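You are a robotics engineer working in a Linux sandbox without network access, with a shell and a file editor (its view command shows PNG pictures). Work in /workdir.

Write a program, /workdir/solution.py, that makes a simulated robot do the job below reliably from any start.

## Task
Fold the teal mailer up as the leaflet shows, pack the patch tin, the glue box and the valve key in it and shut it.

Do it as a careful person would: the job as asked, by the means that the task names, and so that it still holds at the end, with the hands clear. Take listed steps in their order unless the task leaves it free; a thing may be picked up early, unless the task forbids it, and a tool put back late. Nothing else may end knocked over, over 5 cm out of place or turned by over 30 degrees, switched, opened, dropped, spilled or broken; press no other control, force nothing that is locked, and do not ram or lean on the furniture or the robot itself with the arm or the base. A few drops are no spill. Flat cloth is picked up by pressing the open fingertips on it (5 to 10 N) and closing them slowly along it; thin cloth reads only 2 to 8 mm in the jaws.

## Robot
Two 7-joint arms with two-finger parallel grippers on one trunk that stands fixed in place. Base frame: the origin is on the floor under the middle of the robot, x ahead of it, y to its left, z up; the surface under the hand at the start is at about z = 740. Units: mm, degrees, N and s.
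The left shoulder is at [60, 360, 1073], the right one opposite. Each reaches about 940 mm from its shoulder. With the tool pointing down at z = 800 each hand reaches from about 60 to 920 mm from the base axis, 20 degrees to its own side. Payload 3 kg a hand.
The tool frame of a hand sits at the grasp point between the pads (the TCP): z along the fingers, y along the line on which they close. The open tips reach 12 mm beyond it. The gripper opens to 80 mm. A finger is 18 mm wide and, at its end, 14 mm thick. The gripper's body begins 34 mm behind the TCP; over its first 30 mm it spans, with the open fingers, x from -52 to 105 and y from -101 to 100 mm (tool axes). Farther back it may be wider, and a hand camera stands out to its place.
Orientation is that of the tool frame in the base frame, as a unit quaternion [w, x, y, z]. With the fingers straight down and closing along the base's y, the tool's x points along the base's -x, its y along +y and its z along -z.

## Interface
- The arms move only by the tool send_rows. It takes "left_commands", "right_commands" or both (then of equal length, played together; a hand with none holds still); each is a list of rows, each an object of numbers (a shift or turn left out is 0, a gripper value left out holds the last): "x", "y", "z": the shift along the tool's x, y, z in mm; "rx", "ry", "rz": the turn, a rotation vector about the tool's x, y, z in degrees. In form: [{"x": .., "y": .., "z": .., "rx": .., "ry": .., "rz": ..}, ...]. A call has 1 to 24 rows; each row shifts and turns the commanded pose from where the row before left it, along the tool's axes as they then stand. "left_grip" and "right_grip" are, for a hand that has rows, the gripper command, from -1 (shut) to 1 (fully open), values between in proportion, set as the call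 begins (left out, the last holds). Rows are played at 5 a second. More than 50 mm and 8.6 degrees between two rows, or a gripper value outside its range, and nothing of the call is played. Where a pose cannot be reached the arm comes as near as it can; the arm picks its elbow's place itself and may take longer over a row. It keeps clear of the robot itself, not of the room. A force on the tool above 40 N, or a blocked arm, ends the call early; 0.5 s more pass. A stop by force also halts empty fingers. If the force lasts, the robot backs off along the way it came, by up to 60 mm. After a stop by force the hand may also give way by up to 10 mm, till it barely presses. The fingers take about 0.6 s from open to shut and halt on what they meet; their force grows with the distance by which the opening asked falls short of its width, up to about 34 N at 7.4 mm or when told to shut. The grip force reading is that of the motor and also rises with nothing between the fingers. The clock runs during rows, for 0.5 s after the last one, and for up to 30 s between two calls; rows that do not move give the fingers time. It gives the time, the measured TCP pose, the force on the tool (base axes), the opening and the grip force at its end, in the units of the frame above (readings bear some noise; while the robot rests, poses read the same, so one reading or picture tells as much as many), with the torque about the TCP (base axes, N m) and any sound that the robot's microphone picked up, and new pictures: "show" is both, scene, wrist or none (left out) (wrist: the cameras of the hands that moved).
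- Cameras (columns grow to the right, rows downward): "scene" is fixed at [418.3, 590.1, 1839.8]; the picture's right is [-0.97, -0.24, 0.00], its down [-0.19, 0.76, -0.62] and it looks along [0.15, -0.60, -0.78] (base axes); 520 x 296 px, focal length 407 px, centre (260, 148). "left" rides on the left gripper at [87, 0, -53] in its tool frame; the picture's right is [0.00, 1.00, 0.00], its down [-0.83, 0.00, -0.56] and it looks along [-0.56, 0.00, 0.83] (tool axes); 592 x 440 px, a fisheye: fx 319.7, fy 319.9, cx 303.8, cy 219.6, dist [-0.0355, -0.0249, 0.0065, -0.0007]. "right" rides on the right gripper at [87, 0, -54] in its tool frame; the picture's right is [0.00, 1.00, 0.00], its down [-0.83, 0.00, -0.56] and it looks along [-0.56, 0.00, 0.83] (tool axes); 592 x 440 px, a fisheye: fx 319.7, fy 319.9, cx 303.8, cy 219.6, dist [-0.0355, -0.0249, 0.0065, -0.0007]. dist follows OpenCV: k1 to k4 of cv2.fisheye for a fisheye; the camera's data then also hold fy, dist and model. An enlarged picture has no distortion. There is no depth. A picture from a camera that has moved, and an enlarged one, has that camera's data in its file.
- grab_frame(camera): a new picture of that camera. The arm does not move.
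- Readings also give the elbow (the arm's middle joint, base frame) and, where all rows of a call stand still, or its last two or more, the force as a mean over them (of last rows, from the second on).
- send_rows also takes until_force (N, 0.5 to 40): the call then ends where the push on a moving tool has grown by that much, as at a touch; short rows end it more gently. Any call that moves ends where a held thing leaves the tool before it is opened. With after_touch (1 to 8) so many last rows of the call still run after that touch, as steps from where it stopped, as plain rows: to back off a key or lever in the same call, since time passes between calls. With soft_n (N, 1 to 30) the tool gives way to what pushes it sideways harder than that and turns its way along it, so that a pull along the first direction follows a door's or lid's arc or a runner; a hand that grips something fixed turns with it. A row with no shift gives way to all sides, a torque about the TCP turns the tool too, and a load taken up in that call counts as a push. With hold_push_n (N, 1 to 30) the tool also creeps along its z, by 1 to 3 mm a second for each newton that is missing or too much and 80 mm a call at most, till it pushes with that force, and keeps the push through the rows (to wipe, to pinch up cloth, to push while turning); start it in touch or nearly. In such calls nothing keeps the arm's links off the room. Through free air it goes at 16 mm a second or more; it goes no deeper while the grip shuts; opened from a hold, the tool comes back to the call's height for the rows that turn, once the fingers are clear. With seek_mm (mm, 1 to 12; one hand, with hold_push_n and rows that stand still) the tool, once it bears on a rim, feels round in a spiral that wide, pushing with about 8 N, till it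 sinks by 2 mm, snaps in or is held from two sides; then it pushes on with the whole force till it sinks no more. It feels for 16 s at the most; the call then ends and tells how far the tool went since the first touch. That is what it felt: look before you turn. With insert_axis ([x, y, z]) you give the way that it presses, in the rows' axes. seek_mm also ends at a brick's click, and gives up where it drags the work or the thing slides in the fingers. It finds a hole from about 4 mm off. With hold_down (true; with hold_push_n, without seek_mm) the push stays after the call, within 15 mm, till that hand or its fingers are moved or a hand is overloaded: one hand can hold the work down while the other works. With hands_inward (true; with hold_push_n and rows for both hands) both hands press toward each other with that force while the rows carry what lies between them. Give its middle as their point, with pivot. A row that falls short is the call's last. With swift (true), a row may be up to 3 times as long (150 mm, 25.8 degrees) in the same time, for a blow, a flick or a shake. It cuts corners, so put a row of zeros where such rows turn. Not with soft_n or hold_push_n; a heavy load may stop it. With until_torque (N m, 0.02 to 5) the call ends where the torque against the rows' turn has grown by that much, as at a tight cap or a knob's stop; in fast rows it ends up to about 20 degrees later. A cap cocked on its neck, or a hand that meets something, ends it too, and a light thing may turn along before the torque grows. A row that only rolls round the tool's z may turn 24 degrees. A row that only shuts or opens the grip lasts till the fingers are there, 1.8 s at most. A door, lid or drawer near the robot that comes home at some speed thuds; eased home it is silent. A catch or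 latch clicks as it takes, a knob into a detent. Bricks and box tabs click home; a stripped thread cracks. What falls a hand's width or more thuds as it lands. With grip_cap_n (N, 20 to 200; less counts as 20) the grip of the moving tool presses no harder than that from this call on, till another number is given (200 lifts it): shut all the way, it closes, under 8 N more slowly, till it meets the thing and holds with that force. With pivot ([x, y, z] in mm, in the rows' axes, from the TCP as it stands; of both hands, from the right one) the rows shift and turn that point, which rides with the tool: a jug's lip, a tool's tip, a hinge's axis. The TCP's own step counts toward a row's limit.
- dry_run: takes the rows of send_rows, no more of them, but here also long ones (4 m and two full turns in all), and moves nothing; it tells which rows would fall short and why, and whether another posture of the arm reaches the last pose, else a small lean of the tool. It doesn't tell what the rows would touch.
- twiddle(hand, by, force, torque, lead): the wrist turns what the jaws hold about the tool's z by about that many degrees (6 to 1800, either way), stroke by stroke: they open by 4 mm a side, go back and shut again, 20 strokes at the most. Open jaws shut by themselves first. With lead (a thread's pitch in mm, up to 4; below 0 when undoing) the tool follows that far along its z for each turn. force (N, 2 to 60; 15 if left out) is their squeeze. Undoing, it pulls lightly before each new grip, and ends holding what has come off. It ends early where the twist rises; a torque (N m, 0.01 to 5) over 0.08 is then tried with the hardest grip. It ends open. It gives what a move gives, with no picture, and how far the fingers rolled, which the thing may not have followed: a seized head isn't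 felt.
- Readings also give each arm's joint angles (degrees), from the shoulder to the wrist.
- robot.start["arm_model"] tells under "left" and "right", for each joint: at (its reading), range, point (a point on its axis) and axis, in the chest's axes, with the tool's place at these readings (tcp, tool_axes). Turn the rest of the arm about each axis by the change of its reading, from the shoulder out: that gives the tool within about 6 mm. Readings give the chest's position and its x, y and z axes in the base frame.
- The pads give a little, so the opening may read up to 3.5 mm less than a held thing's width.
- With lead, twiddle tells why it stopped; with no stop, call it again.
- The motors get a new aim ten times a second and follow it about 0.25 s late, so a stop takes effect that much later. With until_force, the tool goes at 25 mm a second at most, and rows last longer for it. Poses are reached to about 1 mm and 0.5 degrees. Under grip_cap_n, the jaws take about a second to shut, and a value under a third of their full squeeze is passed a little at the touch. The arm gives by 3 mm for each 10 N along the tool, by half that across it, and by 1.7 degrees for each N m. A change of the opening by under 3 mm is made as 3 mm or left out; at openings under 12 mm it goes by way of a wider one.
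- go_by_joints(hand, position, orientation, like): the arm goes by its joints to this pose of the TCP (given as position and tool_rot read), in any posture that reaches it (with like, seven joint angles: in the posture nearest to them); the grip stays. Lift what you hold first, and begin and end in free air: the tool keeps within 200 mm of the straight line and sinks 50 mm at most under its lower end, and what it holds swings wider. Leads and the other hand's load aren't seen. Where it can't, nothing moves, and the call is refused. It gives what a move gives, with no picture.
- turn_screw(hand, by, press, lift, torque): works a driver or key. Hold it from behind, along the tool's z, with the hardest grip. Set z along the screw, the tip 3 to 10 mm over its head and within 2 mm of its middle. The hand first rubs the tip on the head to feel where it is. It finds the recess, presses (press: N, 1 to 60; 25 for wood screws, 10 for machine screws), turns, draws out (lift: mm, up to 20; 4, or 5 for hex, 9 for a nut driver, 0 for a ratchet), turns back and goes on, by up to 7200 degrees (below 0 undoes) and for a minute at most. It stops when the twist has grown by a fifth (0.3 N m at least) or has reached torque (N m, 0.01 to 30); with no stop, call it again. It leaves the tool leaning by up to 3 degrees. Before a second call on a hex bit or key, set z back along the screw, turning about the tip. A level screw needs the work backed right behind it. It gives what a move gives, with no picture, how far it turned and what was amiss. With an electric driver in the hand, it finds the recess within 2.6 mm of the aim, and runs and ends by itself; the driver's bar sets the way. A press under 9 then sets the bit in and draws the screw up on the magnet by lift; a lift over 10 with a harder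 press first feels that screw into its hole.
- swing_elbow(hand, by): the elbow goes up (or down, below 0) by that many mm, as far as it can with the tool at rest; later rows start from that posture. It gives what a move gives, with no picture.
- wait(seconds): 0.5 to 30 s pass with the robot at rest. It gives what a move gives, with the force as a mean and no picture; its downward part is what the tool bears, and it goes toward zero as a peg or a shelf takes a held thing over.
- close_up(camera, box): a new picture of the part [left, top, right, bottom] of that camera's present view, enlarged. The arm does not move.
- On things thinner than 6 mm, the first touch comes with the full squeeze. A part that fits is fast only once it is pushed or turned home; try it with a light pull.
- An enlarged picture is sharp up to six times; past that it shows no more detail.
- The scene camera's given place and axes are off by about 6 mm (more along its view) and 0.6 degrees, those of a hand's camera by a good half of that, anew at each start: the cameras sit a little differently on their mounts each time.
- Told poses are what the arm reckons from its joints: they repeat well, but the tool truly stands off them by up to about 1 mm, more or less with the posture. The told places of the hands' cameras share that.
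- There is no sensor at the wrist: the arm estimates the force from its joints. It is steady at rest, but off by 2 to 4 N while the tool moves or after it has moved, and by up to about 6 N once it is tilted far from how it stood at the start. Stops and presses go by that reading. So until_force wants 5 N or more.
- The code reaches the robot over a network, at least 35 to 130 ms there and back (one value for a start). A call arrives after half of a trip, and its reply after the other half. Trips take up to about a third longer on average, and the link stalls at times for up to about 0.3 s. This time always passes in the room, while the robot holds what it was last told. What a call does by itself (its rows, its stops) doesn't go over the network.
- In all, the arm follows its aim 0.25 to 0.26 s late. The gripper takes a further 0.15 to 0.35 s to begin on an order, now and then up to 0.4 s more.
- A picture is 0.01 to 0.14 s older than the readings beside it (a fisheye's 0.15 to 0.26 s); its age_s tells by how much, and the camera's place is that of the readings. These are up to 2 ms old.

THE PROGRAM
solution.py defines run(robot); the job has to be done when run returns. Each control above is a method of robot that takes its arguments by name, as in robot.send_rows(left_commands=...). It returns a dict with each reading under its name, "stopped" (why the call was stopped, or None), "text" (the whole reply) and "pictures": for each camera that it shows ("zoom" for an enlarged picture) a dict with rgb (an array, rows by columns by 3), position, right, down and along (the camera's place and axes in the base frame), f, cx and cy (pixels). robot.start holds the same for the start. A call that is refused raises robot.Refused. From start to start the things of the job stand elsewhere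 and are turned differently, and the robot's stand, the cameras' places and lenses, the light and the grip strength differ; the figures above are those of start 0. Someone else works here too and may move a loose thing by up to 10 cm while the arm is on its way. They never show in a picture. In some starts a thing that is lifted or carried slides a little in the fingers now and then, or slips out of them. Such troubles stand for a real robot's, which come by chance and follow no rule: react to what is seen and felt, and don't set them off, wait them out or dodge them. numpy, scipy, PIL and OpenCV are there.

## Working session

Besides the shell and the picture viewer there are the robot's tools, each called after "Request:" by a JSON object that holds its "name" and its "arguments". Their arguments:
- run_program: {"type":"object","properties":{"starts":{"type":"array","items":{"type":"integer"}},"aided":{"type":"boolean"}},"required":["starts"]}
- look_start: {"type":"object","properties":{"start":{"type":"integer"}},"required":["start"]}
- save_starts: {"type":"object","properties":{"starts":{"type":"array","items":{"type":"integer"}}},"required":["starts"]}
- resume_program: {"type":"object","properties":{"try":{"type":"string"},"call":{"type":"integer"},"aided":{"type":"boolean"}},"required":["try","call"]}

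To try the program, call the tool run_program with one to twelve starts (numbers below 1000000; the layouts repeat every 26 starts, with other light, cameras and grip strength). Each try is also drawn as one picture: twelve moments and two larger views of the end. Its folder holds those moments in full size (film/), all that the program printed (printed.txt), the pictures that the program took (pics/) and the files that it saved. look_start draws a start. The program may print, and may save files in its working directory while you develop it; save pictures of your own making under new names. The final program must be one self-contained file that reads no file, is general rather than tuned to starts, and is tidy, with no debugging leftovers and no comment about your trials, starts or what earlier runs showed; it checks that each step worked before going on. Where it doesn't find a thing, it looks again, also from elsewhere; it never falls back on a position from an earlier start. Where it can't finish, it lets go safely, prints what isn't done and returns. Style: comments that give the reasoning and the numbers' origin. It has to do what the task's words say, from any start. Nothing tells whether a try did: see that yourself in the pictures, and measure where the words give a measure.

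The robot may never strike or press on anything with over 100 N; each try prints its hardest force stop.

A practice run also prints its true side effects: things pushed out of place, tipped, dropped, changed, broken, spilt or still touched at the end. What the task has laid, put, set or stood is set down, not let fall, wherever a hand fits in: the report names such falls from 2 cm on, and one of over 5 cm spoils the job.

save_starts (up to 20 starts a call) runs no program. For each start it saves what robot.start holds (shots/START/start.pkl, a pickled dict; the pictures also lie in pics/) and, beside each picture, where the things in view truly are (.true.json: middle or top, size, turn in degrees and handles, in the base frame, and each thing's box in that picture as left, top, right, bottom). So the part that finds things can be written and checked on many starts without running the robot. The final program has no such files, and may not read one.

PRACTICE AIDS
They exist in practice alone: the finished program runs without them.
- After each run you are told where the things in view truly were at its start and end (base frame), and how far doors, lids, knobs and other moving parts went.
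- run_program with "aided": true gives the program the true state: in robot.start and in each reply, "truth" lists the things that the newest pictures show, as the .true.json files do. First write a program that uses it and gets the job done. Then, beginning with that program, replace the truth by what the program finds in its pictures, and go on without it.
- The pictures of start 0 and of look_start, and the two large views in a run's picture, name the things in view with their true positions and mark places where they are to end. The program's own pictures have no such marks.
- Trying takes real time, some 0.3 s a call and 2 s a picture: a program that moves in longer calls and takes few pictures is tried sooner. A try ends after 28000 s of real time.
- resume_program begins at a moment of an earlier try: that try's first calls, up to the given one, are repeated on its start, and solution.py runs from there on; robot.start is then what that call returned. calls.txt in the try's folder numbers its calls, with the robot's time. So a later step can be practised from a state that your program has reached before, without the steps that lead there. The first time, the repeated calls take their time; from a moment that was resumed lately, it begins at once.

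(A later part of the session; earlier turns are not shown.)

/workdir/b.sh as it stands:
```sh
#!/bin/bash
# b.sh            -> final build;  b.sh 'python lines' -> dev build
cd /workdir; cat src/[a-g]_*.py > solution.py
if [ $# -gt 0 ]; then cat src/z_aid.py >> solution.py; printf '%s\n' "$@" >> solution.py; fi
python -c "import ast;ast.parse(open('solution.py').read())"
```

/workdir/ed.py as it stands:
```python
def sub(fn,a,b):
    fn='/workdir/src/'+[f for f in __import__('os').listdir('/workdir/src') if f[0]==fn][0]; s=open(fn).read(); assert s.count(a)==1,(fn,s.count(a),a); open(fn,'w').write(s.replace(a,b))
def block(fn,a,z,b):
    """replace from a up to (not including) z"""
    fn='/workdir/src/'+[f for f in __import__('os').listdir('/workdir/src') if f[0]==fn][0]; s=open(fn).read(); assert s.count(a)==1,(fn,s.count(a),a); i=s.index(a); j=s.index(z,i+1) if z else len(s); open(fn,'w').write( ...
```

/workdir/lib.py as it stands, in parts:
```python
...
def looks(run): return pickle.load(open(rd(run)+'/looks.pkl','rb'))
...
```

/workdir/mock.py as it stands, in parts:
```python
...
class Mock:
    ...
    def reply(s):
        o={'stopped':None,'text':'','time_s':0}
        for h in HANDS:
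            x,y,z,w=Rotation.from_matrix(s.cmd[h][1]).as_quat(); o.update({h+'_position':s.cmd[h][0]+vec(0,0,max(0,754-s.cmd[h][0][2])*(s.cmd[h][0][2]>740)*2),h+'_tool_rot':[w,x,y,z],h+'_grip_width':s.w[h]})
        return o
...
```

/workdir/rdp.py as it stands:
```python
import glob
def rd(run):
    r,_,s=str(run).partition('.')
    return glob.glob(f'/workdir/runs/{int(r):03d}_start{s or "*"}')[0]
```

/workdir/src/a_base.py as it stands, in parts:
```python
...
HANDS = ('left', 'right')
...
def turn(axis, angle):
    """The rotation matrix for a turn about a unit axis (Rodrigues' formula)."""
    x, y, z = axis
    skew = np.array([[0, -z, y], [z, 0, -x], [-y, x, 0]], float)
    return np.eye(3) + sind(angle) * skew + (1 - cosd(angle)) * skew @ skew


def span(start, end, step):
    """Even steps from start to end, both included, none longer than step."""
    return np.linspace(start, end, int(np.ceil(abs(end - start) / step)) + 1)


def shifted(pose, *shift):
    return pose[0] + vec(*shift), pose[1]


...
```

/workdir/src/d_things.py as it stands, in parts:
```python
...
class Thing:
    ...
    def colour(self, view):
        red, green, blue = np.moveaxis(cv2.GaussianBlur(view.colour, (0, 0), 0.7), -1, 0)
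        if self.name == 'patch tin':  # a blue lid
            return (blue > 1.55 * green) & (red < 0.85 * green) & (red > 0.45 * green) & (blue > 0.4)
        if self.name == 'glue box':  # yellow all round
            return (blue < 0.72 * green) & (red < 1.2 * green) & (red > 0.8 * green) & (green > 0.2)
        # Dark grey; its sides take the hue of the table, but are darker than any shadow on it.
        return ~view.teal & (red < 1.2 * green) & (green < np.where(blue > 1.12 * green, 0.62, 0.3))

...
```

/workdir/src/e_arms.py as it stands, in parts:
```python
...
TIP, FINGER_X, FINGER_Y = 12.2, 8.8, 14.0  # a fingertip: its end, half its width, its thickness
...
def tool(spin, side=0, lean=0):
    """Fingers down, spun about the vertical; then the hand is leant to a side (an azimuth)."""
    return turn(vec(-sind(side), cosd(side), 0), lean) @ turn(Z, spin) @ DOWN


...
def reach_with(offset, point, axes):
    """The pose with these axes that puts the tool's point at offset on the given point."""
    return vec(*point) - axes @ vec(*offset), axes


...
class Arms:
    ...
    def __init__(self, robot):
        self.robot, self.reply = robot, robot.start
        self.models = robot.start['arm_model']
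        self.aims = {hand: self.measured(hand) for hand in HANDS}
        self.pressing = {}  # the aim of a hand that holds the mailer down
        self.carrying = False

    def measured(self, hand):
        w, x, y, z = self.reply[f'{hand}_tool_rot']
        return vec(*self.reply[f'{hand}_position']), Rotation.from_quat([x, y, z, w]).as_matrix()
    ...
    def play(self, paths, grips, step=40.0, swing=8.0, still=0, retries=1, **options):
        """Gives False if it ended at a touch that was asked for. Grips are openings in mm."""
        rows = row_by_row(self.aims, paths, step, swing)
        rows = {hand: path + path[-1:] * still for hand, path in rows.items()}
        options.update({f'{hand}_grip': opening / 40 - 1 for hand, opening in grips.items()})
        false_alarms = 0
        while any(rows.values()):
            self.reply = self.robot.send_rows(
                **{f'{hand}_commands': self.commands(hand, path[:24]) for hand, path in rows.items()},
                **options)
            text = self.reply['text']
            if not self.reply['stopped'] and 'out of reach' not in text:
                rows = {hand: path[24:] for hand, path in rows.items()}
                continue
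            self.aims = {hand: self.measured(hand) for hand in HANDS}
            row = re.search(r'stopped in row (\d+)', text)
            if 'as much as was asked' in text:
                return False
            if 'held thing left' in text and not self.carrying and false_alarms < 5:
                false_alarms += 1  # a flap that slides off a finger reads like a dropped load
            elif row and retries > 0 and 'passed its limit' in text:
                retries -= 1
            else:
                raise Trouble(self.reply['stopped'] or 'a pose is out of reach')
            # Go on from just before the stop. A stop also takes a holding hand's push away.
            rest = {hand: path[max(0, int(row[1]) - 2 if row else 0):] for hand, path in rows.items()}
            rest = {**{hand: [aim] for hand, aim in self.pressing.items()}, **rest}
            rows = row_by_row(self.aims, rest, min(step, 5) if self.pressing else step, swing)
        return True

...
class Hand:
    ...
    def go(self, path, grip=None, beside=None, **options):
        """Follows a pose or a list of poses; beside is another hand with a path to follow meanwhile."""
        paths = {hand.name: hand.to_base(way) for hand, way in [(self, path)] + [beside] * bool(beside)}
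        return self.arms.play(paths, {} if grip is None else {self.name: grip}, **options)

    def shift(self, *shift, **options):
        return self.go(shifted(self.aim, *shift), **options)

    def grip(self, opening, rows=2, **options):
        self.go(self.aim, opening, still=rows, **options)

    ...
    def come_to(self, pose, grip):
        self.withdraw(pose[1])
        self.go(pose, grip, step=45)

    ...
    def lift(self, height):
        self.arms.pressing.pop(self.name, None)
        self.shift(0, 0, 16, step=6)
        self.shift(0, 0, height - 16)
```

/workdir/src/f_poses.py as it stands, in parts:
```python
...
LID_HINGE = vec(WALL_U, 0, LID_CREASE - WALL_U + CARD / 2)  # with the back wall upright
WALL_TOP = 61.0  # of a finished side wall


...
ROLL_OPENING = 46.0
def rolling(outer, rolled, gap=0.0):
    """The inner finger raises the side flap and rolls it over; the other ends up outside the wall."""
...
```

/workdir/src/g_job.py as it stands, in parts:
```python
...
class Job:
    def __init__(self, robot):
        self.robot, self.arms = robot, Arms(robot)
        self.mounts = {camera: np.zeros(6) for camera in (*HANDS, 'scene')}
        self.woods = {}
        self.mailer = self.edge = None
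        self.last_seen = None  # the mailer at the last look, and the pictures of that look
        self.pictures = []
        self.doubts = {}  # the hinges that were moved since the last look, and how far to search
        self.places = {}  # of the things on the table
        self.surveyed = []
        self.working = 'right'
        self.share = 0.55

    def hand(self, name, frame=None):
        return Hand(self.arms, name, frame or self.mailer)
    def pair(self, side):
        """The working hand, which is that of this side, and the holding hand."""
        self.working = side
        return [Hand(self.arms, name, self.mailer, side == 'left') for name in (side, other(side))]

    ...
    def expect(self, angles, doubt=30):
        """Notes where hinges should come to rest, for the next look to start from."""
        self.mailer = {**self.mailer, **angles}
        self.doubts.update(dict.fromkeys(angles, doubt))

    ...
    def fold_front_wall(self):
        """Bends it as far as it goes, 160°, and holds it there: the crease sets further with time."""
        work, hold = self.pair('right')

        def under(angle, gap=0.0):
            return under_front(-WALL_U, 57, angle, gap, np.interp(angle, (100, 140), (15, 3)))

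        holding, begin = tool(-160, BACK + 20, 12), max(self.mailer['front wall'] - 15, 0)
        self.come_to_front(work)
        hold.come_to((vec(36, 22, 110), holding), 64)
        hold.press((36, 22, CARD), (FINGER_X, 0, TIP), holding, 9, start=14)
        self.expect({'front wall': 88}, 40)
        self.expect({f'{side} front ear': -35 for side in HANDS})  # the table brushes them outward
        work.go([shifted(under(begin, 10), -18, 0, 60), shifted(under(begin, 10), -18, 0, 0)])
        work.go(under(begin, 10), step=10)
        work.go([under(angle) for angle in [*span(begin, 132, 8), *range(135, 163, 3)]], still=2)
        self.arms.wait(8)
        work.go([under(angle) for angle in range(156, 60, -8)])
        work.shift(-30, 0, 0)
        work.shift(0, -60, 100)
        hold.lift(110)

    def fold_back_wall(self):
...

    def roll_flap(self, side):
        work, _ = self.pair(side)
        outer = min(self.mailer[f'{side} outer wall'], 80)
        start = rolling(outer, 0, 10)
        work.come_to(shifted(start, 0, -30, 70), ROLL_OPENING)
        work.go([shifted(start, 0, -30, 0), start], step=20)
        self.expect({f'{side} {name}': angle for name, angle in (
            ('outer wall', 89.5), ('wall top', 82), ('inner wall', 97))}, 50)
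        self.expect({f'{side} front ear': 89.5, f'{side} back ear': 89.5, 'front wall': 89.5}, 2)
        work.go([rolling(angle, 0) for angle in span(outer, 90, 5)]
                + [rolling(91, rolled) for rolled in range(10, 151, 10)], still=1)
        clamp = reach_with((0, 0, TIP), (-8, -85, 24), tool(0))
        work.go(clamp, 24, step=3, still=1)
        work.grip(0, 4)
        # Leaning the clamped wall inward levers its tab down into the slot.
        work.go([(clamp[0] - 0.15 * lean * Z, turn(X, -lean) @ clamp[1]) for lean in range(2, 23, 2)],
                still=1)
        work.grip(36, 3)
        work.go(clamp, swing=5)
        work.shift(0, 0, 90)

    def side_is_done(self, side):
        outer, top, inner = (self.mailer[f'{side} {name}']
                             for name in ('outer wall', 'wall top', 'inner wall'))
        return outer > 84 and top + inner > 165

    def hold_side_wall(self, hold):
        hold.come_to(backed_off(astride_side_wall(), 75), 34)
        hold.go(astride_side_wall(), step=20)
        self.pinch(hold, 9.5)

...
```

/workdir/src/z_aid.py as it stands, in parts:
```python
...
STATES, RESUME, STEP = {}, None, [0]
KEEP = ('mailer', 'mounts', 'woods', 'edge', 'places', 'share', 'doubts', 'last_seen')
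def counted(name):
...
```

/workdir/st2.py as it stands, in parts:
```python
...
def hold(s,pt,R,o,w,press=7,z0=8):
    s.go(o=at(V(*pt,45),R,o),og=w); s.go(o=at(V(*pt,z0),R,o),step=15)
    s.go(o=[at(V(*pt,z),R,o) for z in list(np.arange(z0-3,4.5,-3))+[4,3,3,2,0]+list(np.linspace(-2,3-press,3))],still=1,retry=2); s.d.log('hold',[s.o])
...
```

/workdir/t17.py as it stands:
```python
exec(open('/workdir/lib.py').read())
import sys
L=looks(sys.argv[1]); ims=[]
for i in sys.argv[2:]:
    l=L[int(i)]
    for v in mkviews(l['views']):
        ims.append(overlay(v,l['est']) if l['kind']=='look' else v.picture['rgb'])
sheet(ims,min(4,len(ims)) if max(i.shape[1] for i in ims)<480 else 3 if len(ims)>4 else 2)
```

```bash
cd /workdir && cat > e1.py <<'EOF'
from ed import *
sub('d',"return (blue > 1.55 * green) & (red < 0.85 * green) & (red > 0.45 * green) & (blue > 0.4)","return (blue > 1.65 * green) & (red < 0.85 * green) & (blue > 0.3)")
sub('g',"""        work.shift(-30, 0, 0)
        work.shift(0, -60, 100)
        hold.lift(110)
""","""        work.shift(-12, 0, 0)
        work.shift(0, 0, 90)
        hold.lift(110)
""")
sub('e',"""        self.carrying = False

    def measured""","""        self.carrying = False
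        self.clicks = 0

    def measured""")
sub('e',"""            text = self.reply['text']
""","""            text = self.reply['text']
            self.clicks += 'click' in text
""")
sub('g',"""        self.share = 0.55
""","""        self.share = 0.55
        self.latched = set()  # the side walls whose tab was heard to click
""")
block('g',"    def roll_flap(self, side):","    def hold_side_wall(self, hold):",'''    def roll_flap(self, side):
        work, _ = self.pair(side)
        outer, clicks = min(self.mailer[f'{side} outer wall'], 80), self.arms.clicks
        start = rolling(outer, 0, 10)
        work.come_to(shifted(start, 0, -30, 70), ROLL_OPENING)
        work.go([shifted(start, 0, -30, 0), start], step=20)
        self.expect({f'{side} outer wall': 60, f'{side} wall top': 45, f'{side} inner wall': 50}, 45)
        work.go([rolling(angle, 0) for angle in span(outer, 90, 5)]
                + [rolling(91, rolled) for rolled in range(10, 151, 10)], still=1)
        clamp = reach_with((0, 0, TIP), (-8, -85, 24), tool(0))
        work.go(clamp, 24, step=3, still=1)
        for most in (22, 26, 30):
            # Leaning the clamped wall inward levers its tab down into the slot.
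            work.grip(0, 4)
            work.go([(clamp[0] - 0.15 * lean * Z, turn(X, -lean) @ clamp[1])
                     for lean in span(2, most, 2)], still=1)
            work.grip(36, 3)
            work.go(clamp, swing=5)
            if self.arms.clicks > clicks:
                self.latched.add(side)
                self.expect({f'{side} {name}': angle for name, angle in LATCHED.items()}, 2)
                self.expect({'front wall': 89.5}, 2)
                break
        work.shift(0, 0, 90)

    def side_is_done(self, side):
        return side in self.latched and self.mailer[f'{side} outer wall'] > 84

''')
sub('f',"WALL_TOP = 61.0  # of a finished side wall\n","LATCHED = {'outer wall': 89.5, 'wall top': 83, 'inner wall': 96, 'front ear': 89.5, 'back ear': 89.5}\n")
sub('z',"'doubts', 'last_seen')","'doubts', 'last_seen', 'latched')")
EOF
python e1.py; grep -n WALL_TOP src/*.py; ./b.sh 'USE_TRUTH=True'
```

```text
(no output)
```

Request:
{"name": "run_program", "arguments": {"starts": [1,15,4], "aided": true}}

```text
start 1: the program ran to its end; ended at 1127 s after 558 calls; force stops 3, the hardest at 40 N; side effects: none; picture: runs/064_start1/film.png
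truly, at the start (base frame, mm): teal mailer middle [470.0, -61.0, 742.0], turned -106.0 degrees; patch tin middle [402.0, 141.0, 748.0], turned 94.0 degrees; teal mailer inside top [474.0, -62.0, 743.0], turned -106.0 degrees; glue box middle [490.0, -323.0, 748.0], turned 66.0 degrees; valve key middle [446.0, -501.0, 748.0], turned -4.0 degrees; teal mailer left lid wing middle [651.0, -11.0, 741.0], turned to 0.0 degrees (shut 90.0, open 0.0); teal mailer left back ear middle [576.0, 20.0, 741.0], turned to 0.0 degrees (shut 90.0, open 0.0); teal mailer left wall top middle [511.0, 83.0, 742.0], turned to -0.0 degrees (shut 90.0, open 0.0); teal mailer left outer wall middle [502.0, 52.0, 742.0], turned to 0.0 degrees (shut 90.0, open 0.0); teal mailer left inner wall middle [520.0, 113.0, 742.0], turned to -0.0 degrees (shut 90.0, open 0.0); teal mailer lid middle [624.0, -105.0, 741.0], turned to 0.0 degrees (shut 90.0, open 0.0); teal mailer back wall middle [548.0, -83.0, 741.0], turned to -0.0 degrees (shut 90.0, open 0.0); teal mailer tuck flap middle [696.0, -125.0, 741.0], turned to 0.0 degrees (shut 90.0, open 0.0); teal mailer left front ear middle [424.0, 64.0, 742.0], turned to 0.0 degrees (shut 90.0, open 0.0); leaflet middle [912.0, -58.0, 873.0], turned -87.0 degrees; teal mailer right lid wing middle [597.0, -199.0, 741.0], turned to 0.0 degrees (shut 90.0, open 0.0)
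truly, at the end (base frame, mm): teal mailer right wall top middle [571.0, -88.0, 800.0], turned to 81.7 degrees (shut 90.0, open 0.0); teal mailer left wall top middle [562.0, 82.0, 800.0], turned to 81.5 degrees (shut 90.0, open 0.0); teal mailer right outer wall middle [571.0, -91.0, 771.0], turned to 89.6 degrees (shut 90.0, open 0.0); teal mailer left outer wall middle [562.0, 85.0, 771.0], turned to 89.6 degrees (shut 90.0, open 0.0); teal mailer right inner wall middle [571.0, -84.0, 772.0], turned to 97.5 degrees (shut 90.0, open 0.0); teal mailer left inner wall middle [562.0, 78.0, 772.0], turned to 97.7 degrees (shut 90.0, open 0.0); teal mailer left lid wing middle [563.0, 71.0, 776.0], turned to 98.7 degrees (shut 90.0, open 0.0); teal mailer lid middle [567.0, -3.0, 797.0], turned to 91.3 degrees (shut 90.0, open 0.0); teal mailer front wall middle [515.0, -6.0, 770.0], turned to 89.1 degrees (shut 90.0, open 0.0); teal mailer tuck flap middle [518.0, -6.0, 769.0], turned to 88.2 degrees (shut 90.0, open 0.0); teal mailer back wall middle [617.0, 0.0, 771.0], turned to 91.3 degrees (shut 90.0, open 0.0)
truly, parts that move: teal mailer left lid wing turns from 90 (shut) to 0 (open) degrees: 0 at the start, 0 to 165.1 on the way, 98.7 at the end; teal mailer left back ear turns from 90 (shut) to 0 (open) degrees: 0 at the start, -6.2 to 90 on the way, 89.5 at the end; teal mailer left wall top turns from 90 (shut) to 0 (open) degrees: -0 at the start, -0.1 to 93.7 on the way, 81.5 at the end; teal mailer left outer wall turns from 90 (shut) to 0 (open) degrees: 0 at the start, 0 to 90.4 on the way, 89.6 at the end; teal mailer left inner wall turns from 90 (shut) to 0 (open) degrees: -0 at the start, -0 to 110.6 on the way, 97.7 at the end; teal mailer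 lid turns from 90 (shut) to 0 (open) degrees: 0 at the start, -2.9 to 91.3 on the way, 91.3 at the end; teal mailer back wall turns from 90 (shut) to 0 (open) degrees: -0 at the start, -0 to 91.3 on the way, 91.3 at the end; teal mailer tuck flap turns from 90 (shut) to 0 (open) degrees: 0 at the start, -0.9 to 137.2 on the way, 88.2 at the end
.3 -0.1] rfe=90(+5) rbe=71(+4)
@ fold_ears left n249 510s
  L17 n285 q0.75 (578,3,3) err [ 1.3 -0.5  0.1] lfe=90(+3) lbe=71(+3)
@ fold_side_wall left n285 577s
  L18 n304 q0.80 (571,1,3) err [ 0.1 -3.6  0.2] B=84(+1)
@ roll_flap left n304 620s
  ! 312 roll_flap:1364 heard: click
  L19 n325 q0.65 (573,1,3) err [ 1.5 -2.3 -0. ] lfe=89(-0) lbe=89(+0) lo=90(+1) lt=83(+0) li=96(-1)
@ fold_side_wall right n325 662s
  L20 n344 q0.84 (573,2,3) err [ 2.3  1.9 -0.2] B=89(+0)
@ roll_flap right n344 704s
  ! 352 roll_flap:1364 heard: click
  L21 n365 q0.67 (574,2,3) err [ 2.7 -3.1  0.4] rfe=89(+0) rt=82(+1) ri=97(-1)
  L22 glue box None 
@ pack glue box n365 746s
@ take glue box n365 746s
  L23 glue box [ 533.6 -419.8  246. ] err [1.6 2.2 0. ]
  L24 held glue box slid [-0.1  2.   0.5] (array([-2.9,  0.5,  1. ]), 0)
  L25 n388 q0.65 (574,2,3) err [ 2.7 -3.3  0.3] 
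  L26 glue box [574.9  36.  182. ] err [-0.1 -3.  -1. ]
  L27 valve key None 
@ pack valve key n388 786s
@ take valve key n388 786s
  L28 valve key [ 449.  -500.4  175.5] err [ 3.   0.6 -0.5]
  ! 397 pack:1556 stopped in row 14 (right hand): the held thing left the tool
pack the valve key: stopped in row 14 (right hand): the held thing left the tool; the commanded pose is now the measured one
  L29 n406 q0.66 (574,2,3) err [ 2.6 -3.2  0.4] 
  L30 valve key None 
@ pack valve key n406 817s
@ take valve key n406 817s
  L31 valve key [ 571.9 -206.4  173. ] err [ 1.9  1.6 -1. ]
  L32 valve key [ 574.2 -207.3  174. ] err [4.2 0.7 0. ]
  L33 held valve key slid [ 7.5  0.4 -0.5] (array([-4.2, -0.6,  4. ]), 90)
  L34 n442 q0.63 (571,0,2) err [ 2.2 -3.1  0.6] 
  L35 valve key [568. -42.   1.] err [-1.  1. -2.]
  L36 patch tin None 
@ pack patch tin n442 868s
@ take patch tin n442 868s
  L37 patch tin [403. 339.   0.] err [ 1. -2.  0.]
  L38 held patch tin slid [-4.9 -0.7  0. ] (array([-0.2,  1.3, -1. ]), 0)
  L39 n465 q0.61 (575,-3,3) err [ 2.9 -3.3  0.4] 
  L40 patch tin [580.9  -5.4   0. ] err [ 0.9 -1.4  0. ]
@ fold_tuck  n465 906s
  L41 n493 q0.69 (575,-3,3) err [2.5 1.  0.2] tuck=71(-1)
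@ fold_wing right n493 959s
  L42 n517 q0.65 (576,-3,3) err [1.8 1.8 0. ] rw=98(+4)
@ fold_wing left n517 1024s
  L43 n541 q0.59 (576,-2,3) err [ 1.2 -0.8  0.3] lw=99(+4)
@ shut_lid  n541 1091s
  L44 n558 q0.51 (566,-3,3) err [1.4 2.3 0.6] lid=91(+27)
The mailer is folded, packed and shut.
END {'patch tin': ([573.0, -6.0, 751.0], 126.0, 0), 'glue box': ([568.0, 39.0, 751.0], 2.0, 0), 'valve key': ([566.0, -53.0, 754.0], 4.0, 90)}

start 15: the program ran to its end; ended at 828 s after 417 calls; force stops 1, the hardest at 40 N; side effects: none; picture: runs/064_start15/film.png
truly, at the start (base frame, mm): teal mailer middle [571.0, 50.0, 742.0], turned -90.0 degrees; patch tin middle [810.0, 338.0, 748.0], turned 35.0 degrees; teal mailer inside top [575.0, 50.0, 743.0], turned -90.0 degrees; glue box middle [575.0, -290.0, 748.0], turned 49.0 degrees; valve key middle [660.0, -222.0, 748.0], turned -101.0 degrees; teal mailer left inner wall middle [573.0, 232.0, 742.0], turned to -0.0 degrees (shut 90.0, open 0.0); teal mailer left wall top middle [573.0, 200.0, 742.0], turned to -0.0 degrees (shut 90.0, open 0.0); teal mailer left outer wall middle [572.0, 168.0, 742.0], turned to 0.0 degrees (shut 90.0, open 0.0); teal mailer left back ear middle [651.0, 157.0, 741.0], turned to 0.0 degrees (shut 90.0, open 0.0); teal mailer right inner wall middle [570.0, -131.0, 742.0], turned to -0.0 degrees (shut 90.0, open 0.0); teal mailer left front ear middle [493.0, 159.0, 742.0], turned to 0.0 degrees (shut 90.0, open 0.0); teal mailer right wall top middle [570.0, -99.0, 742.0], turned to -0.0 degrees (shut 90.0, open 0.0); teal mailer left lid wing middle [732.0, 147.0, 741.0], turned to 0.0 degrees (shut 90.0, open 0.0); teal mailer right outer wall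 middle [570.0, -67.0, 742.0], turned to 0.0 degrees (shut 90.0, open 0.0); teal mailer right front ear middle [491.0, -56.0, 742.0], turned to 0.0 degrees (shut 90.0, open 0.0); teal mailer right back ear middle [649.0, -58.0, 741.0], turned to -0.0 degrees (shut 90.0, open 0.0)
truly, at the end (base frame, mm): teal mailer middle [559.0, 15.0, 741.0], turned -85.0 degrees; patch tin middle [810.0, 338.0, 748.0], turned 35.0 degrees; teal mailer inside top [563.0, 15.0, 743.0], turned -85.0 degrees; glue box middle [578.0, -416.0, 748.0], turned 49.0 degrees; valve key middle [768.0, -273.0, 748.0], turned -101.0 degrees; teal mailer left lid wing middle [601.0, 117.0, 850.0], turned to 0.6 degrees (shut 90.0, open 0.0); teal mailer right lid wing middle [619.0, -78.0, 850.0], turned to 1.0 degrees (shut 90.0, open 0.0); teal mailer left wall top middle [551.0, 100.0, 800.0], turned to 81.9 degrees (shut 90.0, open 0.0); teal mailer right wall top middle [567.0, -70.0, 799.0], turned to 92.5 degrees (shut 90.0, open 0.0); teal mailer left outer wall middle [551.0, 103.0, 771.0], turned to 89.6 degrees (shut 90.0, open 0.0); teal mailer right front ear middle [538.0, -73.0, 769.0], turned to 89.4 degrees (shut 90.0, open 0.0); teal mailer right outer wall middle [567.0, -73.0, 771.0], turned to 89.5 degrees (shut 90.0, open 0.0); teal mailer left inner wall middle [552.0, 96.0, 772.0], turned to 97.3 degrees (shut 90.0, open 0.0); teal mailer right inner wall middle [567.0, -66.0, 771.0], turned to 86.8 degrees (shut 90.0, open 0.0); teal mailer tuck flap middle [611.0, 19.0, 925.0], turned to -0.3 degrees (shut 90.0, open 0.0); teal mailer lid middle [611.0, 19.0, 849.0], turned to -0.0 degrees (shut 90.0, open 0.0)
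truly, parts that move: teal mailer left inner wall turns from 90 (shut) to 0 (open) degrees: -0 at the start, -0 to 110.4 on the way, 97.3 at the end; teal mailer left wall top turns from 90 (shut) to 0 (open) degrees: -0 at the start, -0.1 to 97.5 on the way, 81.9 at the end; teal mailer left outer wall turns from 90 (shut) to 0 (open) degrees: 0 at the start, 0 to 90.4 on the way, 89.6 at the end; teal mailer left back ear turns from 90 (shut) to 0 (open) degrees: 0 at the start, -5.9 to 90 on the way, 89.4 at the end; teal mailer right inner wall turns from 90 (shut) to 0 (open) degrees: -0 at the start, -0 to 110.6 on the way, 86.8 at the end; teal mailer left front ear turns from 90 (shut) to 0 (open) degrees: 0 at the start, -50.2 to 172 on the way, 89.4 at the end; teal mailer right wall top turns from 90 (shut) to 0 (open) degrees: -0 at the start, -0 to 99.3 on the way, 92.5 at the end; teal mailer left lid wing turns from 90 (shut) to 0 (open) degrees: 0 at the start, 0 to 0.6 on the way, 0.6 at the end
5]
  L7 n69 q0.98 (571,50,-0) err [ 0.4 -0.7 -0.2] 
  L8 n75 q0.98 (571,50,-0) err [ 0.4 -1.  -0.2] 
@ slide  n75 129s
  L9 n91 q0.98 (538,18,0) err [ 0.2 -0.6  0.1] 
@ slide  n91 158s
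  L10 n106 q0.97 (530,6,1) err [ 0.4 -0.9 -0.1] 
@ crease_lid_up  n106 184s
  L11 n128 q0.97 (531,5,1) err [-0.1 -0.4 -0. ] tip=12(+1)
@ fold_front_wall  n128 231s
  L12 n152 q0.95 (534,4,3) err [ 1.  -0.9  0. ] F=90(-1) lfe=-26(+1) rfe=-25(-1)
@ fold_back_wall  n152 291s
  L13 n181 q0.92 (533,4,4) err [ 1.1 -0.3 -0.1] tip=0(+1) lid=1(+1)
@ slide  n181 362s
  ! 186 slide:1193 stopped in row 3 (left hand): passed its limit at 40 N
  L14 n198 q0.81 (573,2,1) err [ 0.8 -0.3 -0.2] 
@ fold_ears right n198 394s
  L15 n234 q0.77 (572,2,1) err [ 1.1 -0.7 -0.1] rfe=90(+3) rbe=71(+3)
@ fold_ears left n234 462s
  L16 n270 q0.74 (572,2,1) err [ 0.9 -0.2 -0.1] lfe=90(+4) lbe=72(+3)
@ fold_side_wall left n270 532s
fold the left wall: the right hand holds 0.0 mm, not 3.0 mm
  L17 n283 q0.86 (558,15,5) err [ 1.  -0.   0.2] 
@ fold_side_wall left n283 552s
  L18 n302 q0.88 (553,14,5) err [ 1.8 -2.9  0.5] B=84(+1)
@ roll_flap left n302 595s
  ! 310 roll_flap:1364 heard: click
  L19 n323 q0.73 (557,15,5) err [ 0.8 -1.  -0.1] lfe=89(-0) lbe=89(+0) lo=90(+2) lt=82(+1) li=97(-1)
@ fold_side_wall right n323 638s
  L20 n342 q0.81 (557,16,5) err [ 2.1  1.6 -0.4] B=89(+0)
@ roll_flap right n342 680s
  ! 350 roll_flap:1364 heard: click
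  ! 351 roll_flap:1366 right hand out of reach: row 1 (row 1: the arm can't take that pose from this posture; short by 0.0 mm and 3.0 degrees)
fold the right wall: a pose is out of reach
  L21 n363 q0.69 (557,16,5) err [ 2.9 -2.5  0.4] rt=82(-77) ri=97(+34)
@ fold_side_wall right n363 721s
@ roll_flap right n368 732s
  ! 376 roll_flap:1366 right hand out of reach: row 1 (row 1: the arm can't take that pose from this posture; short by 0.0 mm and 3.0 degrees)
fold the right wall: a pose is out of reach
  L22 n388 q0.66 (558,15,5) err [ 2.4 -1.5  0.4] rt=88(-74) ri=92(-36)
@ fold_side_wall right n388 770s
@ roll_flap right n393 780s
  ! 405 roll_flap:1366 right hand out of reach: row 1 (row 1: the arm can't take that pose from this posture; short by 0.0 mm and 3.0 degrees)
fold the right wall: a pose is out of reach
  L23 n417 q0.68 (559,15,5) err [ 2.2 -1.7  0.3] ro=90(+10) rt=92(-120)
Not done: could not fold the right wall
END {'patch tin': ([810.0, 338.0, 748.0], 35.0, 0), 'glue box': ([578.0, -416.0, 748.0], 49.0, 0), 'valve key': ([768.0, -273.0, 748.0], -101.0, 0)}

start 4: the program ran to its end; ended at 593 s after 313 calls; force stops 0; side effects: none; picture: runs/064_start4/film.png
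truly, at the start (base frame, mm): teal mailer middle [616.0, 50.0, 742.0], turned -63.0 degrees; patch tin middle [607.0, 324.0, 748.0], turned -101.0 degrees; teal mailer inside top [620.0, 52.0, 743.0], turned -63.0 degrees; glue box middle [755.0, -228.0, 748.0], turned 21.0 degrees; valve key middle [645.0, -298.0, 748.0], turned -39.0 degrees; teal mailer left wall top middle [549.0, 184.0, 742.0], turned to -0.0 degrees (shut 90.0, open 0.0); teal mailer left inner wall middle [535.0, 212.0, 742.0], turned to -0.0 degrees (shut 90.0, open 0.0); teal mailer left outer wall middle [564.0, 155.0, 742.0], turned to 0.0 degrees (shut 90.0, open 0.0); teal mailer left front ear middle [497.0, 111.0, 742.0], turned to 0.0 degrees (shut 90.0, open 0.0); teal mailer left back ear middle [639.0, 181.0, 741.0], turned to 0.0 degrees (shut 90.0, open 0.0); teal mailer front wall middle [544.0, 14.0, 742.0], turned to -0.0 degrees (shut 90.0, open 0.0); teal mailer back wall middle [688.0, 86.0, 741.0], turned to -0.0 degrees (shut 90.0, open 0.0); teal mailer left lid wing middle [715.0, 209.0, 741.0], turned to 0.0 degrees (shut 90.0, open 0.0); teal mailer lid middle [759.0, 121.0, 741.0], turned to 0.0 degrees (shut 90.0, open 0.0); teal mailer right front ear middle [593.0, -81.0, 742.0], turned to 0.0 degrees (shut 90.0, open 0.0); teal mailer right outer wall middle [669.0, -55.0, 742.0], turned to 0.0 degrees (shut 90.0, open 0.0)
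truly, at the end (base frame, mm): teal mailer middle [578.0, 1.0, 752.0], turned -89.0 degrees; patch tin middle [609.0, 395.0, 748.0], turned -101.0 degrees; teal mailer inside top [582.0, 1.0, 753.0], turned -89.0 degrees; glue box middle [767.0, -342.0, 748.0], turned 21.0 degrees; valve key middle [643.0, -409.0, 748.0], turned -40.0 degrees; teal mailer left inner wall middle [574.0, 182.0, 752.0], turned to -0.1 degrees (shut 90.0, open 0.0); teal mailer right inner wall middle [583.0, -181.0, 753.0], turned to 0.0 degrees (shut 90.0, open 0.0); teal mailer left wall top middle [575.0, 150.0, 752.0], turned to -0.2 degrees (shut 90.0, open 0.0); teal mailer left front ear middle [515.0, 105.0, 790.0], turned to -24.5 degrees (shut 90.0, open 0.0); teal mailer right wall top middle [582.0, -149.0, 753.0], turned to 0.0 degrees (shut 90.0, open 0.0); teal mailer right front ear middle [551.0, -82.0, 790.0], turned to 97.9 degrees (shut 90.0, open 0.0); teal mailer left outer wall middle [575.0, 118.0, 752.0], turned to -0.0 degrees (shut 90.0, open 0.0); teal mailer right outer wall middle [581.0, -117.0, 752.0], turned to 0.9 degrees (shut 90.0, open 0.0); teal mailer left back ear middle [654.0, 110.0, 742.0], turned to -0.0 degrees (shut 90.0, open 0.0); teal mailer right back ear middle [659.0, -105.0, 742.0], turned to 0.7 degrees (shut 90.0, open 0.0); teal mailer front wall middle [527.0, -1.0, 791.0], turned to 77.3 degrees (shut 90.0, open 0.0)
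truly, parts that move: teal mailer left wall top turns from 90 (shut) to 0 (open) degrees: -0 at the start, -0.2 to -0 on the way, -0.2 at the end; teal mailer left inner wall turns from 90 (shut) to 0 (open) degrees: -0 at the start, -0.1 to -0 on the way, -0.1 at the end; teal mailer left outer wall turns from 90 (shut) to 0 (open) degrees: 0 at the start, 0 to 1.7 on the way, -0 at the end; teal mailer left front ear turns from 90 (shut) to 0 (open) degrees: 0 at the start, -50.6 to 0 on the way, -24.5 at the end; teal mailer left back ear turns from 90 (shut) to 0 (open) degrees: 0 at the start, 0 to 0 on the way, -0 at the end; teal mailer front wall turns from 90 (shut) to 0 (open) degrees: -0 at the start, -0 to 152.6 on the way, 77.3 at the end; teal mailer back wall turns from 90 (shut) to 0 (open) degrees: -0 at the start, -0 to 38.4 on the way, 11.8 at the end; teal mailer left lid wing turns from 90 (shut) to 0 (open) degrees: 0 at the start, 0 to 0 on the way, 0 at the end
  L0 n31 edge 500,0.0 [-1.3  2.   3.1 -0.5  0.3 -0. ] [ 2.4 -1.3  4.8  0.1 -0.3 -0.1] (616,50,27) err [ 1.   1.1 -0.1] 
  L1 glue box [ 756. -226.  201.] err [1. 2. 0.]
  L2 valve key [ 645.5 -296.3  138. ] err [ 0.5  1.7 -3. ]
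  L3 patch tin [608.  324.5   0. ] err [ 1.   0.5 -0. ]
@ move glue box n31 58s
@ take glue box n31 58s
  L4 glue box [ 757.1 -226.3  200.5] err [ 2.1  1.7 -0.5]
  L5 n51 q0.97 (616,50,27) err [ 1.2  0.7 -0.1] 
@ move valve key n51 92s
@ take valve key n51 92s
  L6 valve key [ 646.9 -298.5  140.5] err [ 1.9 -0.5 -0.5]
  L7 n69 q0.97 (616,50,27) err [ 0.8  0.8 -0.1] 
@ move patch tin n69 122s
@ take patch tin n69 122s
  L8 patch tin [608.5 324.    0. ] err [ 1.5  0.  -0. ]
  L9 n87 q0.97 (616,50,27) err [ 0.8  0.7 -0.1] 
  L10 n93 q0.97 (616,50,27) err [ 0.8  0.7 -0.1] 
@ slide  n93 154s
  L11 n110 q0.96 (586,8,10) err [ 0.9  0.1 -0.2] 
@ slide  n110 190s
  L12 n125 q0.97 (581,2,4) err [ 1.2  0.7 -0. ] 
@ crease_lid_up  n125 219s
  L13 n147 q0.96 (582,2,4) err [ 0.9  0.5 -0.1] tip=13(+0)
@ fold_front_wall  n147 266s
  L14 n171 q0.95 (585,1,6) err [1.2 0.6 0. ] F=90(-1) lfe=-26(+0) rfe=-26(-0)
@ fold_back_wall  n171 322s
  ! 178 fold_back_wall:1257 right hand out of reach: row 4 (row 4: the arm is stretched; short by 12.0 mm and 0.0 degrees)
fold the back wall: a pose is out of reach
  L15 n190 q0.95 (586,0,6) err [ 1.5  0.7 -0.1] tip=13(+1)
@ slide  n190 365s
  L16 n205 q0.81 (582,-1,1) err [ 1.1  0.6 -0.2] F=90(-18)
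@ fold_ears right n205 395s
  L17 n241 q0.88 (581,-1,1) err [ 0.7  1.  -0.1] F=86(-13) rfe=90(+3) rbe=1(+1)
@ fold_ears right n241 462s
  L18 n277 q0.94 (579,-1,1) err [1.6 0.8 0. ] rfe=95(+2) rbe=1(+3)
@ fold_ears right n277 528s
  L19 n313 q0.88 (577,0,1) err [1.4 0.8 0. ] rfe=98(+3) rbe=1(+2)
Not done: could not fold the right ears
END {'patch tin': ([609.0, 395.0, 748.0], -101.0, 0), 'glue box': ([767.0, -342.0, 748.0], 21.0, 0), 'valve key': ([643.0, -409.0, 748.0], -40.0, 0)}
```

View /workdir/runs/064_start1/film.png

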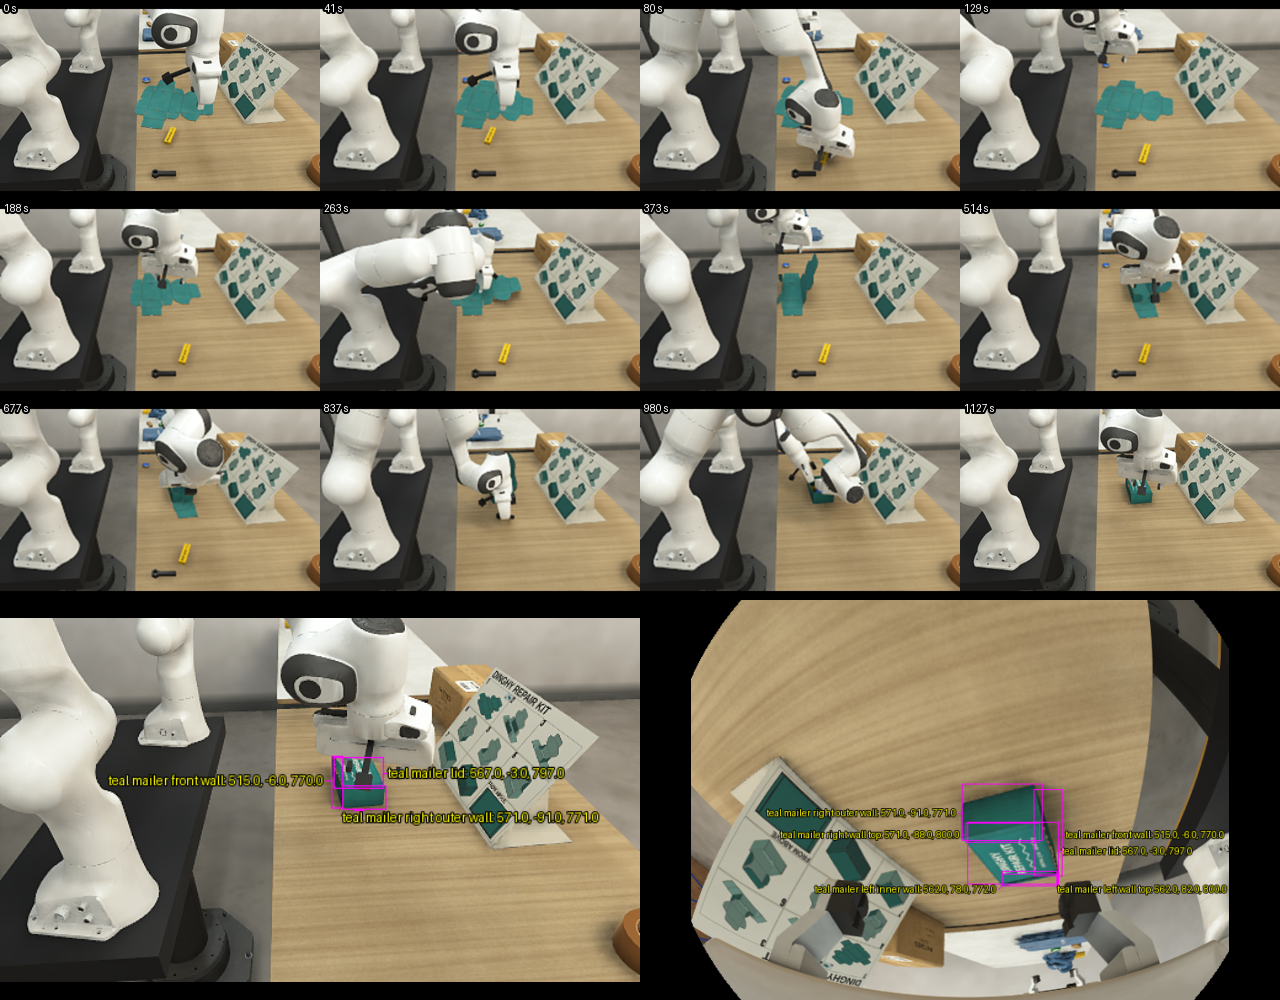

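```bash
cd /workdir && ls -la --time-style=full-iso runs/064_start*/printed.txt runs/064_start*/calls.txt; cat cl.py; python cl.py 64.15 270 283 qpf; python cl.py 64.15 343 352 qp; python cl.py 64.4 171 180 qp
```

```text
-rw-r--r-- 1 agent agent 12492 1970-01-01 00:00:00.000000000 +0000 runs/064_start1/calls.txt
-rw-r--r-- 1 agent agent  4181 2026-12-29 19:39:24.296129194 +0000 runs/064_start1/printed.txt
-rw-r--r-- 1 agent agent  9260 1970-01-01 00:00:00.000000000 +0000 runs/064_start15/calls.txt
-rw-r--r-- 1 agent agent  3054 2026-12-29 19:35:02.896118169 +0000 runs/064_start15/printed.txt
-rw-r--r-- 1 agent agent  6913 1970-01-01 00:00:00.000000000 +0000 runs/064_start4/calls.txt
-rw-r--r-- 1 agent agent  1951 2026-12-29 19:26:48.204097303 +0000 runs/064_start4/printed.txt
from rdp import rd
import sys,glob,pickle,numpy as np
np.set_printoptions(precision=0,suppress=True,linewidth=220)
def calls(run): return pickle.load(open(rd(run)+'/calls.pkl','rb'))[0]
if __name__=='__main__':
    a,b=int(sys.argv[2]),int(sys.argv[3]); what=sys.argv[4] if len(sys.argv)>4 else 'q'
    for c in calls(sys.argv[1]):
        if a<=c['n']<=b and 'left_position' in c and c['k']!='grab_frame':
            hs=[h for h in ('left','right') if f'{h}_commands' in c['kw'] or c['kw'].get('hand')==h or 'b' in what]
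            o=f"{c['n']} {c['at'][-1][0]}:{c['at'][-1][1]} {'J' if c['k']=='go_by_joints' else ''}"
            for h in hs:
                o+=' '+h[0].upper()
                if 'q' in what: o+=str(np.array(c[h+'_joint angles']))
                if 'p' in what: o+=str(np.array(c[h+'_position']))
                if 'f' in what: o+=' F'+str(np.array(c[h+'_ft_force']))+f" w{c[h+'_grip_width']}"
            print(o,c['odd'][:60])
270 pictures_of_mailer:1106  L[  2.  -4.   3. 142.  24.  38. -83.][542. 292. 970.] F[ 1. -2.  2.] w79.9 R[  5.  -4.   0. 142.  24.  38. -83.][ 542. -288.  970.] F[-0.  0. -0.] w79.9 
271 withdraw:794 J R[ -10.   13.    1.  124.   50.   82. -114.][ 542. -288.  970.] F[-0. -1. -1.] w79.9 
272 come_to:798  R[  1.  42.   9.  87.  54.  74. -98.][ 704. -117.  925.] F[-0. -2. -1.] w59.8 
273 fold_side_wall:1326  R[  4.  45.  12.  89.  56.  67. -99.][687. -60. 887.] F[-0. -2. -1.] w59.8 
274 pinch:1314  R[  4.  45.  12.  89.  56.  67. -99.][687. -60. 887.] F[-0. -2. -1.] w0.0 
275 let_go:1164  R[  4.  45.  12.  89.  56.  67. -99.][687. -60. 887.] F[-0. -2. -1.] w22.1 
276 let_go:1165  R[  1.  42.   8.  87.  54.  75. -98.][ 706. -125.  930.] F[-0. -1. -0.] w22.1 
277 withdraw:794 J L[  2.  -4.   3. 142.  24.  38. -83.][542. 292. 970.] F[-2. -0.  2.] w79.9 
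278 withdraw:787  R[ 11.  -2.  -2. 138.  -0.  44. -71.][ 542. -288.  970.] F[ 0. -0. -1.] w79.9 
279 withdraw:794 J R[ 10.  -4.  -5. 142.  24.  38. -83.][ 543. -288.  970.] F[-0. -1.  0.] w79.9 
280 pictures_of_mailer:1103  L[ 11.  -5.  14. 134.  20.  41. -58.][ 530.  117. 1028.] F[-1.  0. -1.] w79.9 R[ 19.  -5.   7. 134.  18.  40. -57.][ 530. -113. 1028.] F[ 0. -1. -2.] w79.9 
283 pictures_of_mailer:1106  L[  3.  -4.   2. 142.  24.  38. -83.][543. 292. 970.] F[-0. -1.  2.] w79.9 R[ 10.  -4.  -4. 142.  24.  38. -82.][ 542. -288.  970.] F[-0. -0. -0.] w79.9 
343 withdraw:794 J R[  5.  -4.   4. 140.  12.  44.  -5.][ 527. -274.  970.] 
344 come_to:798  R[  7.  17.   5. 133.  13.  30.  -5.][ 572. -243.  858.] 
345 roll_flap:1355  R[  9.  27.   6. 130.  14.  22.  -4.][ 570. -214.  789.] 
346 roll_flap:1357  R[ 24.  30.   7. 122.   9.  25.  16.][556. -56. 801.] 
347 roll_flap:1357  R[ 22.  33.   7. 122.   9.  22.  14.][557. -70. 781.] 
348 roll_flap:1360  R[ 32.  34.  -1. 120.   2.  27.  24.][557. -68. 778.] 
349 roll_flap:1363  R[ 32.  33.  -1. 120.   2.  26.  24.][557. -70. 778.] 
350 roll_flap:1364  R[ 48.  38. -14. 112. -13.  42.  41.][558. -69. 776.] heard: click
351 roll_flap:1366  R[ 47.  38. -14. 113. -13.  41.  41.][558. -69. 776.] right hand out of reach, approached as far as the arm can: r
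352 let_go:1164  R[ 47.  37. -14. 113. -13.  41.  41.][558. -69. 777.] 
171 pictures_of_mailer:1106  L[ -0.  -3.   6. 140.  24.  38. -83.][552. 292. 970.] R[ -5.  -3.  11. 140.  25.  38. -83.][ 552. -288.  969.] 
172 withdraw:794 J R[ -9.   6.   4. 130.  49.  65.  49.][ 556. -289.  970.] 
173 come_to:798  R[ 1. 68.  6. 45. 40. 74. 73.][ 837. -183.  870.] 
174 withdraw:794 J L[ -0.  -0.   8. 135.  -0.  45.  14.][556. 291. 970.] 
175 come_to:798  L[ 25.  32.  10. 109.  -8.  40.  46.][578.   0. 850.] 
176 press:805  L[ 27.  41.   8. 107. -10.  33.  47.][578.   1. 772.] 
177 press:806  L[ 27.  43.   8. 106. -10.  31.  48.][578.  -0. 756.] 
178 fold_back_wall:1257  R[ 3. 86. 22. 30. 26. 67. 78.][ 826. -102.  772.] right hand out of reach, approached as far as the arm can: r
179 let_go:1164  R[ 4. 87. 22. 28. 26. 68. 79.][ 827. -102.  772.] 
180 let_go:1165  R[-4. 73. 21. 46. 27. 67. 75.][ 833. -159.  828.] 
```

```bash
cd /workdir && cat > t20.py <<'EOF'
exec(open('/workdir/lib.py').read())
import sys
SH = {'floor': 'tip', 'front wall': 'F', 'back wall': 'B', 'lid': 'lid', 'tuck': 'tuck'}
SH.update({f'{s} {n}': s[0] + k for s in HANDS for n, k in (('front ear', 'fe'), ('back ear', 'be'), ('wing', 'w'), ('outer wall', 'o'), ('wall top', 't'), ('inner wall', 'i'))})
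L=looks(sys.argv[1])
for i in sys.argv[2:]:
    l=L[int(i)]; e=l['est']; t=l['truth'] or {}
    print(i,' '.join(f"{SH.get(k,k)}={e[k]:.0f}/{t.get(k,float('nan')):.0f}" for k in e if abs(e[k])>2.5 or abs(t.get(k,0))>2.5))
EOF
python t20.py 64.15 13 14 15 16 17 18; python t20.py 64.1 13 14 15 16 17 18; python t17.py 64.15 16 17
```

```text
13 x=534/533 y=4/4 yaw=4/4 F=88/90 B=68/nan lfe=-26/-26 rfe=-25/-25
14 x=574/573 F=88/90 B=64/nan lfe=-26/-26 rfe=-26/-25
15 x=573/572 F=88/90 B=59/nan lfe=-26/-26 rfe=94/90 rbe=74/71
16 x=573/572 F=89/90 B=59/nan lfe=94/90 lbe=75/72 rfe=92/90 rbe=72/71
17 x=559/558 y=15/15 yaw=5/5 F=89/90 B=59/nan lfe=92/90 lbe=74/72 rfe=92/90 rbe=72/70
18 x=555/553 y=11/14 yaw=6/5 F=90/90 B=86/84 lid=2/4 lfe=91/nan lbe=72/72 lo=27/nan rfe=90/90 rbe=70/70
13 x=431/429 y=30/31 F=89/91 B=69/nan lfe=-30/-29 rfe=-29/-28
14 x=566/565 y=6/7 yaw=5/5 tip=3/0 F=87/90 B=64/nan lfe=-30/-29 rfe=-29/-28
15 x=579/578 yaw=3/3 F=88/90 B=63/nan lfe=-31/-29 rfe=-29/-28
16 x=579/578 y=2/3 yaw=3/3 F=87/90 B=61/nan lfe=-31/-29 rfe=96/90 rbe=75/71
17 x=579/578 y=2/3 yaw=3/3 F=89/90 B=60/nan lfe=93/90 lbe=74/71 rfe=92/90 rbe=73/71
18 x=571/571 y=-3/1 yaw=3/3 F=88/90 B=85/84 lid=2/4 lfe=91/nan lbe=71/71 lo=27/nan rfe=90/90 rbe=71/71
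```

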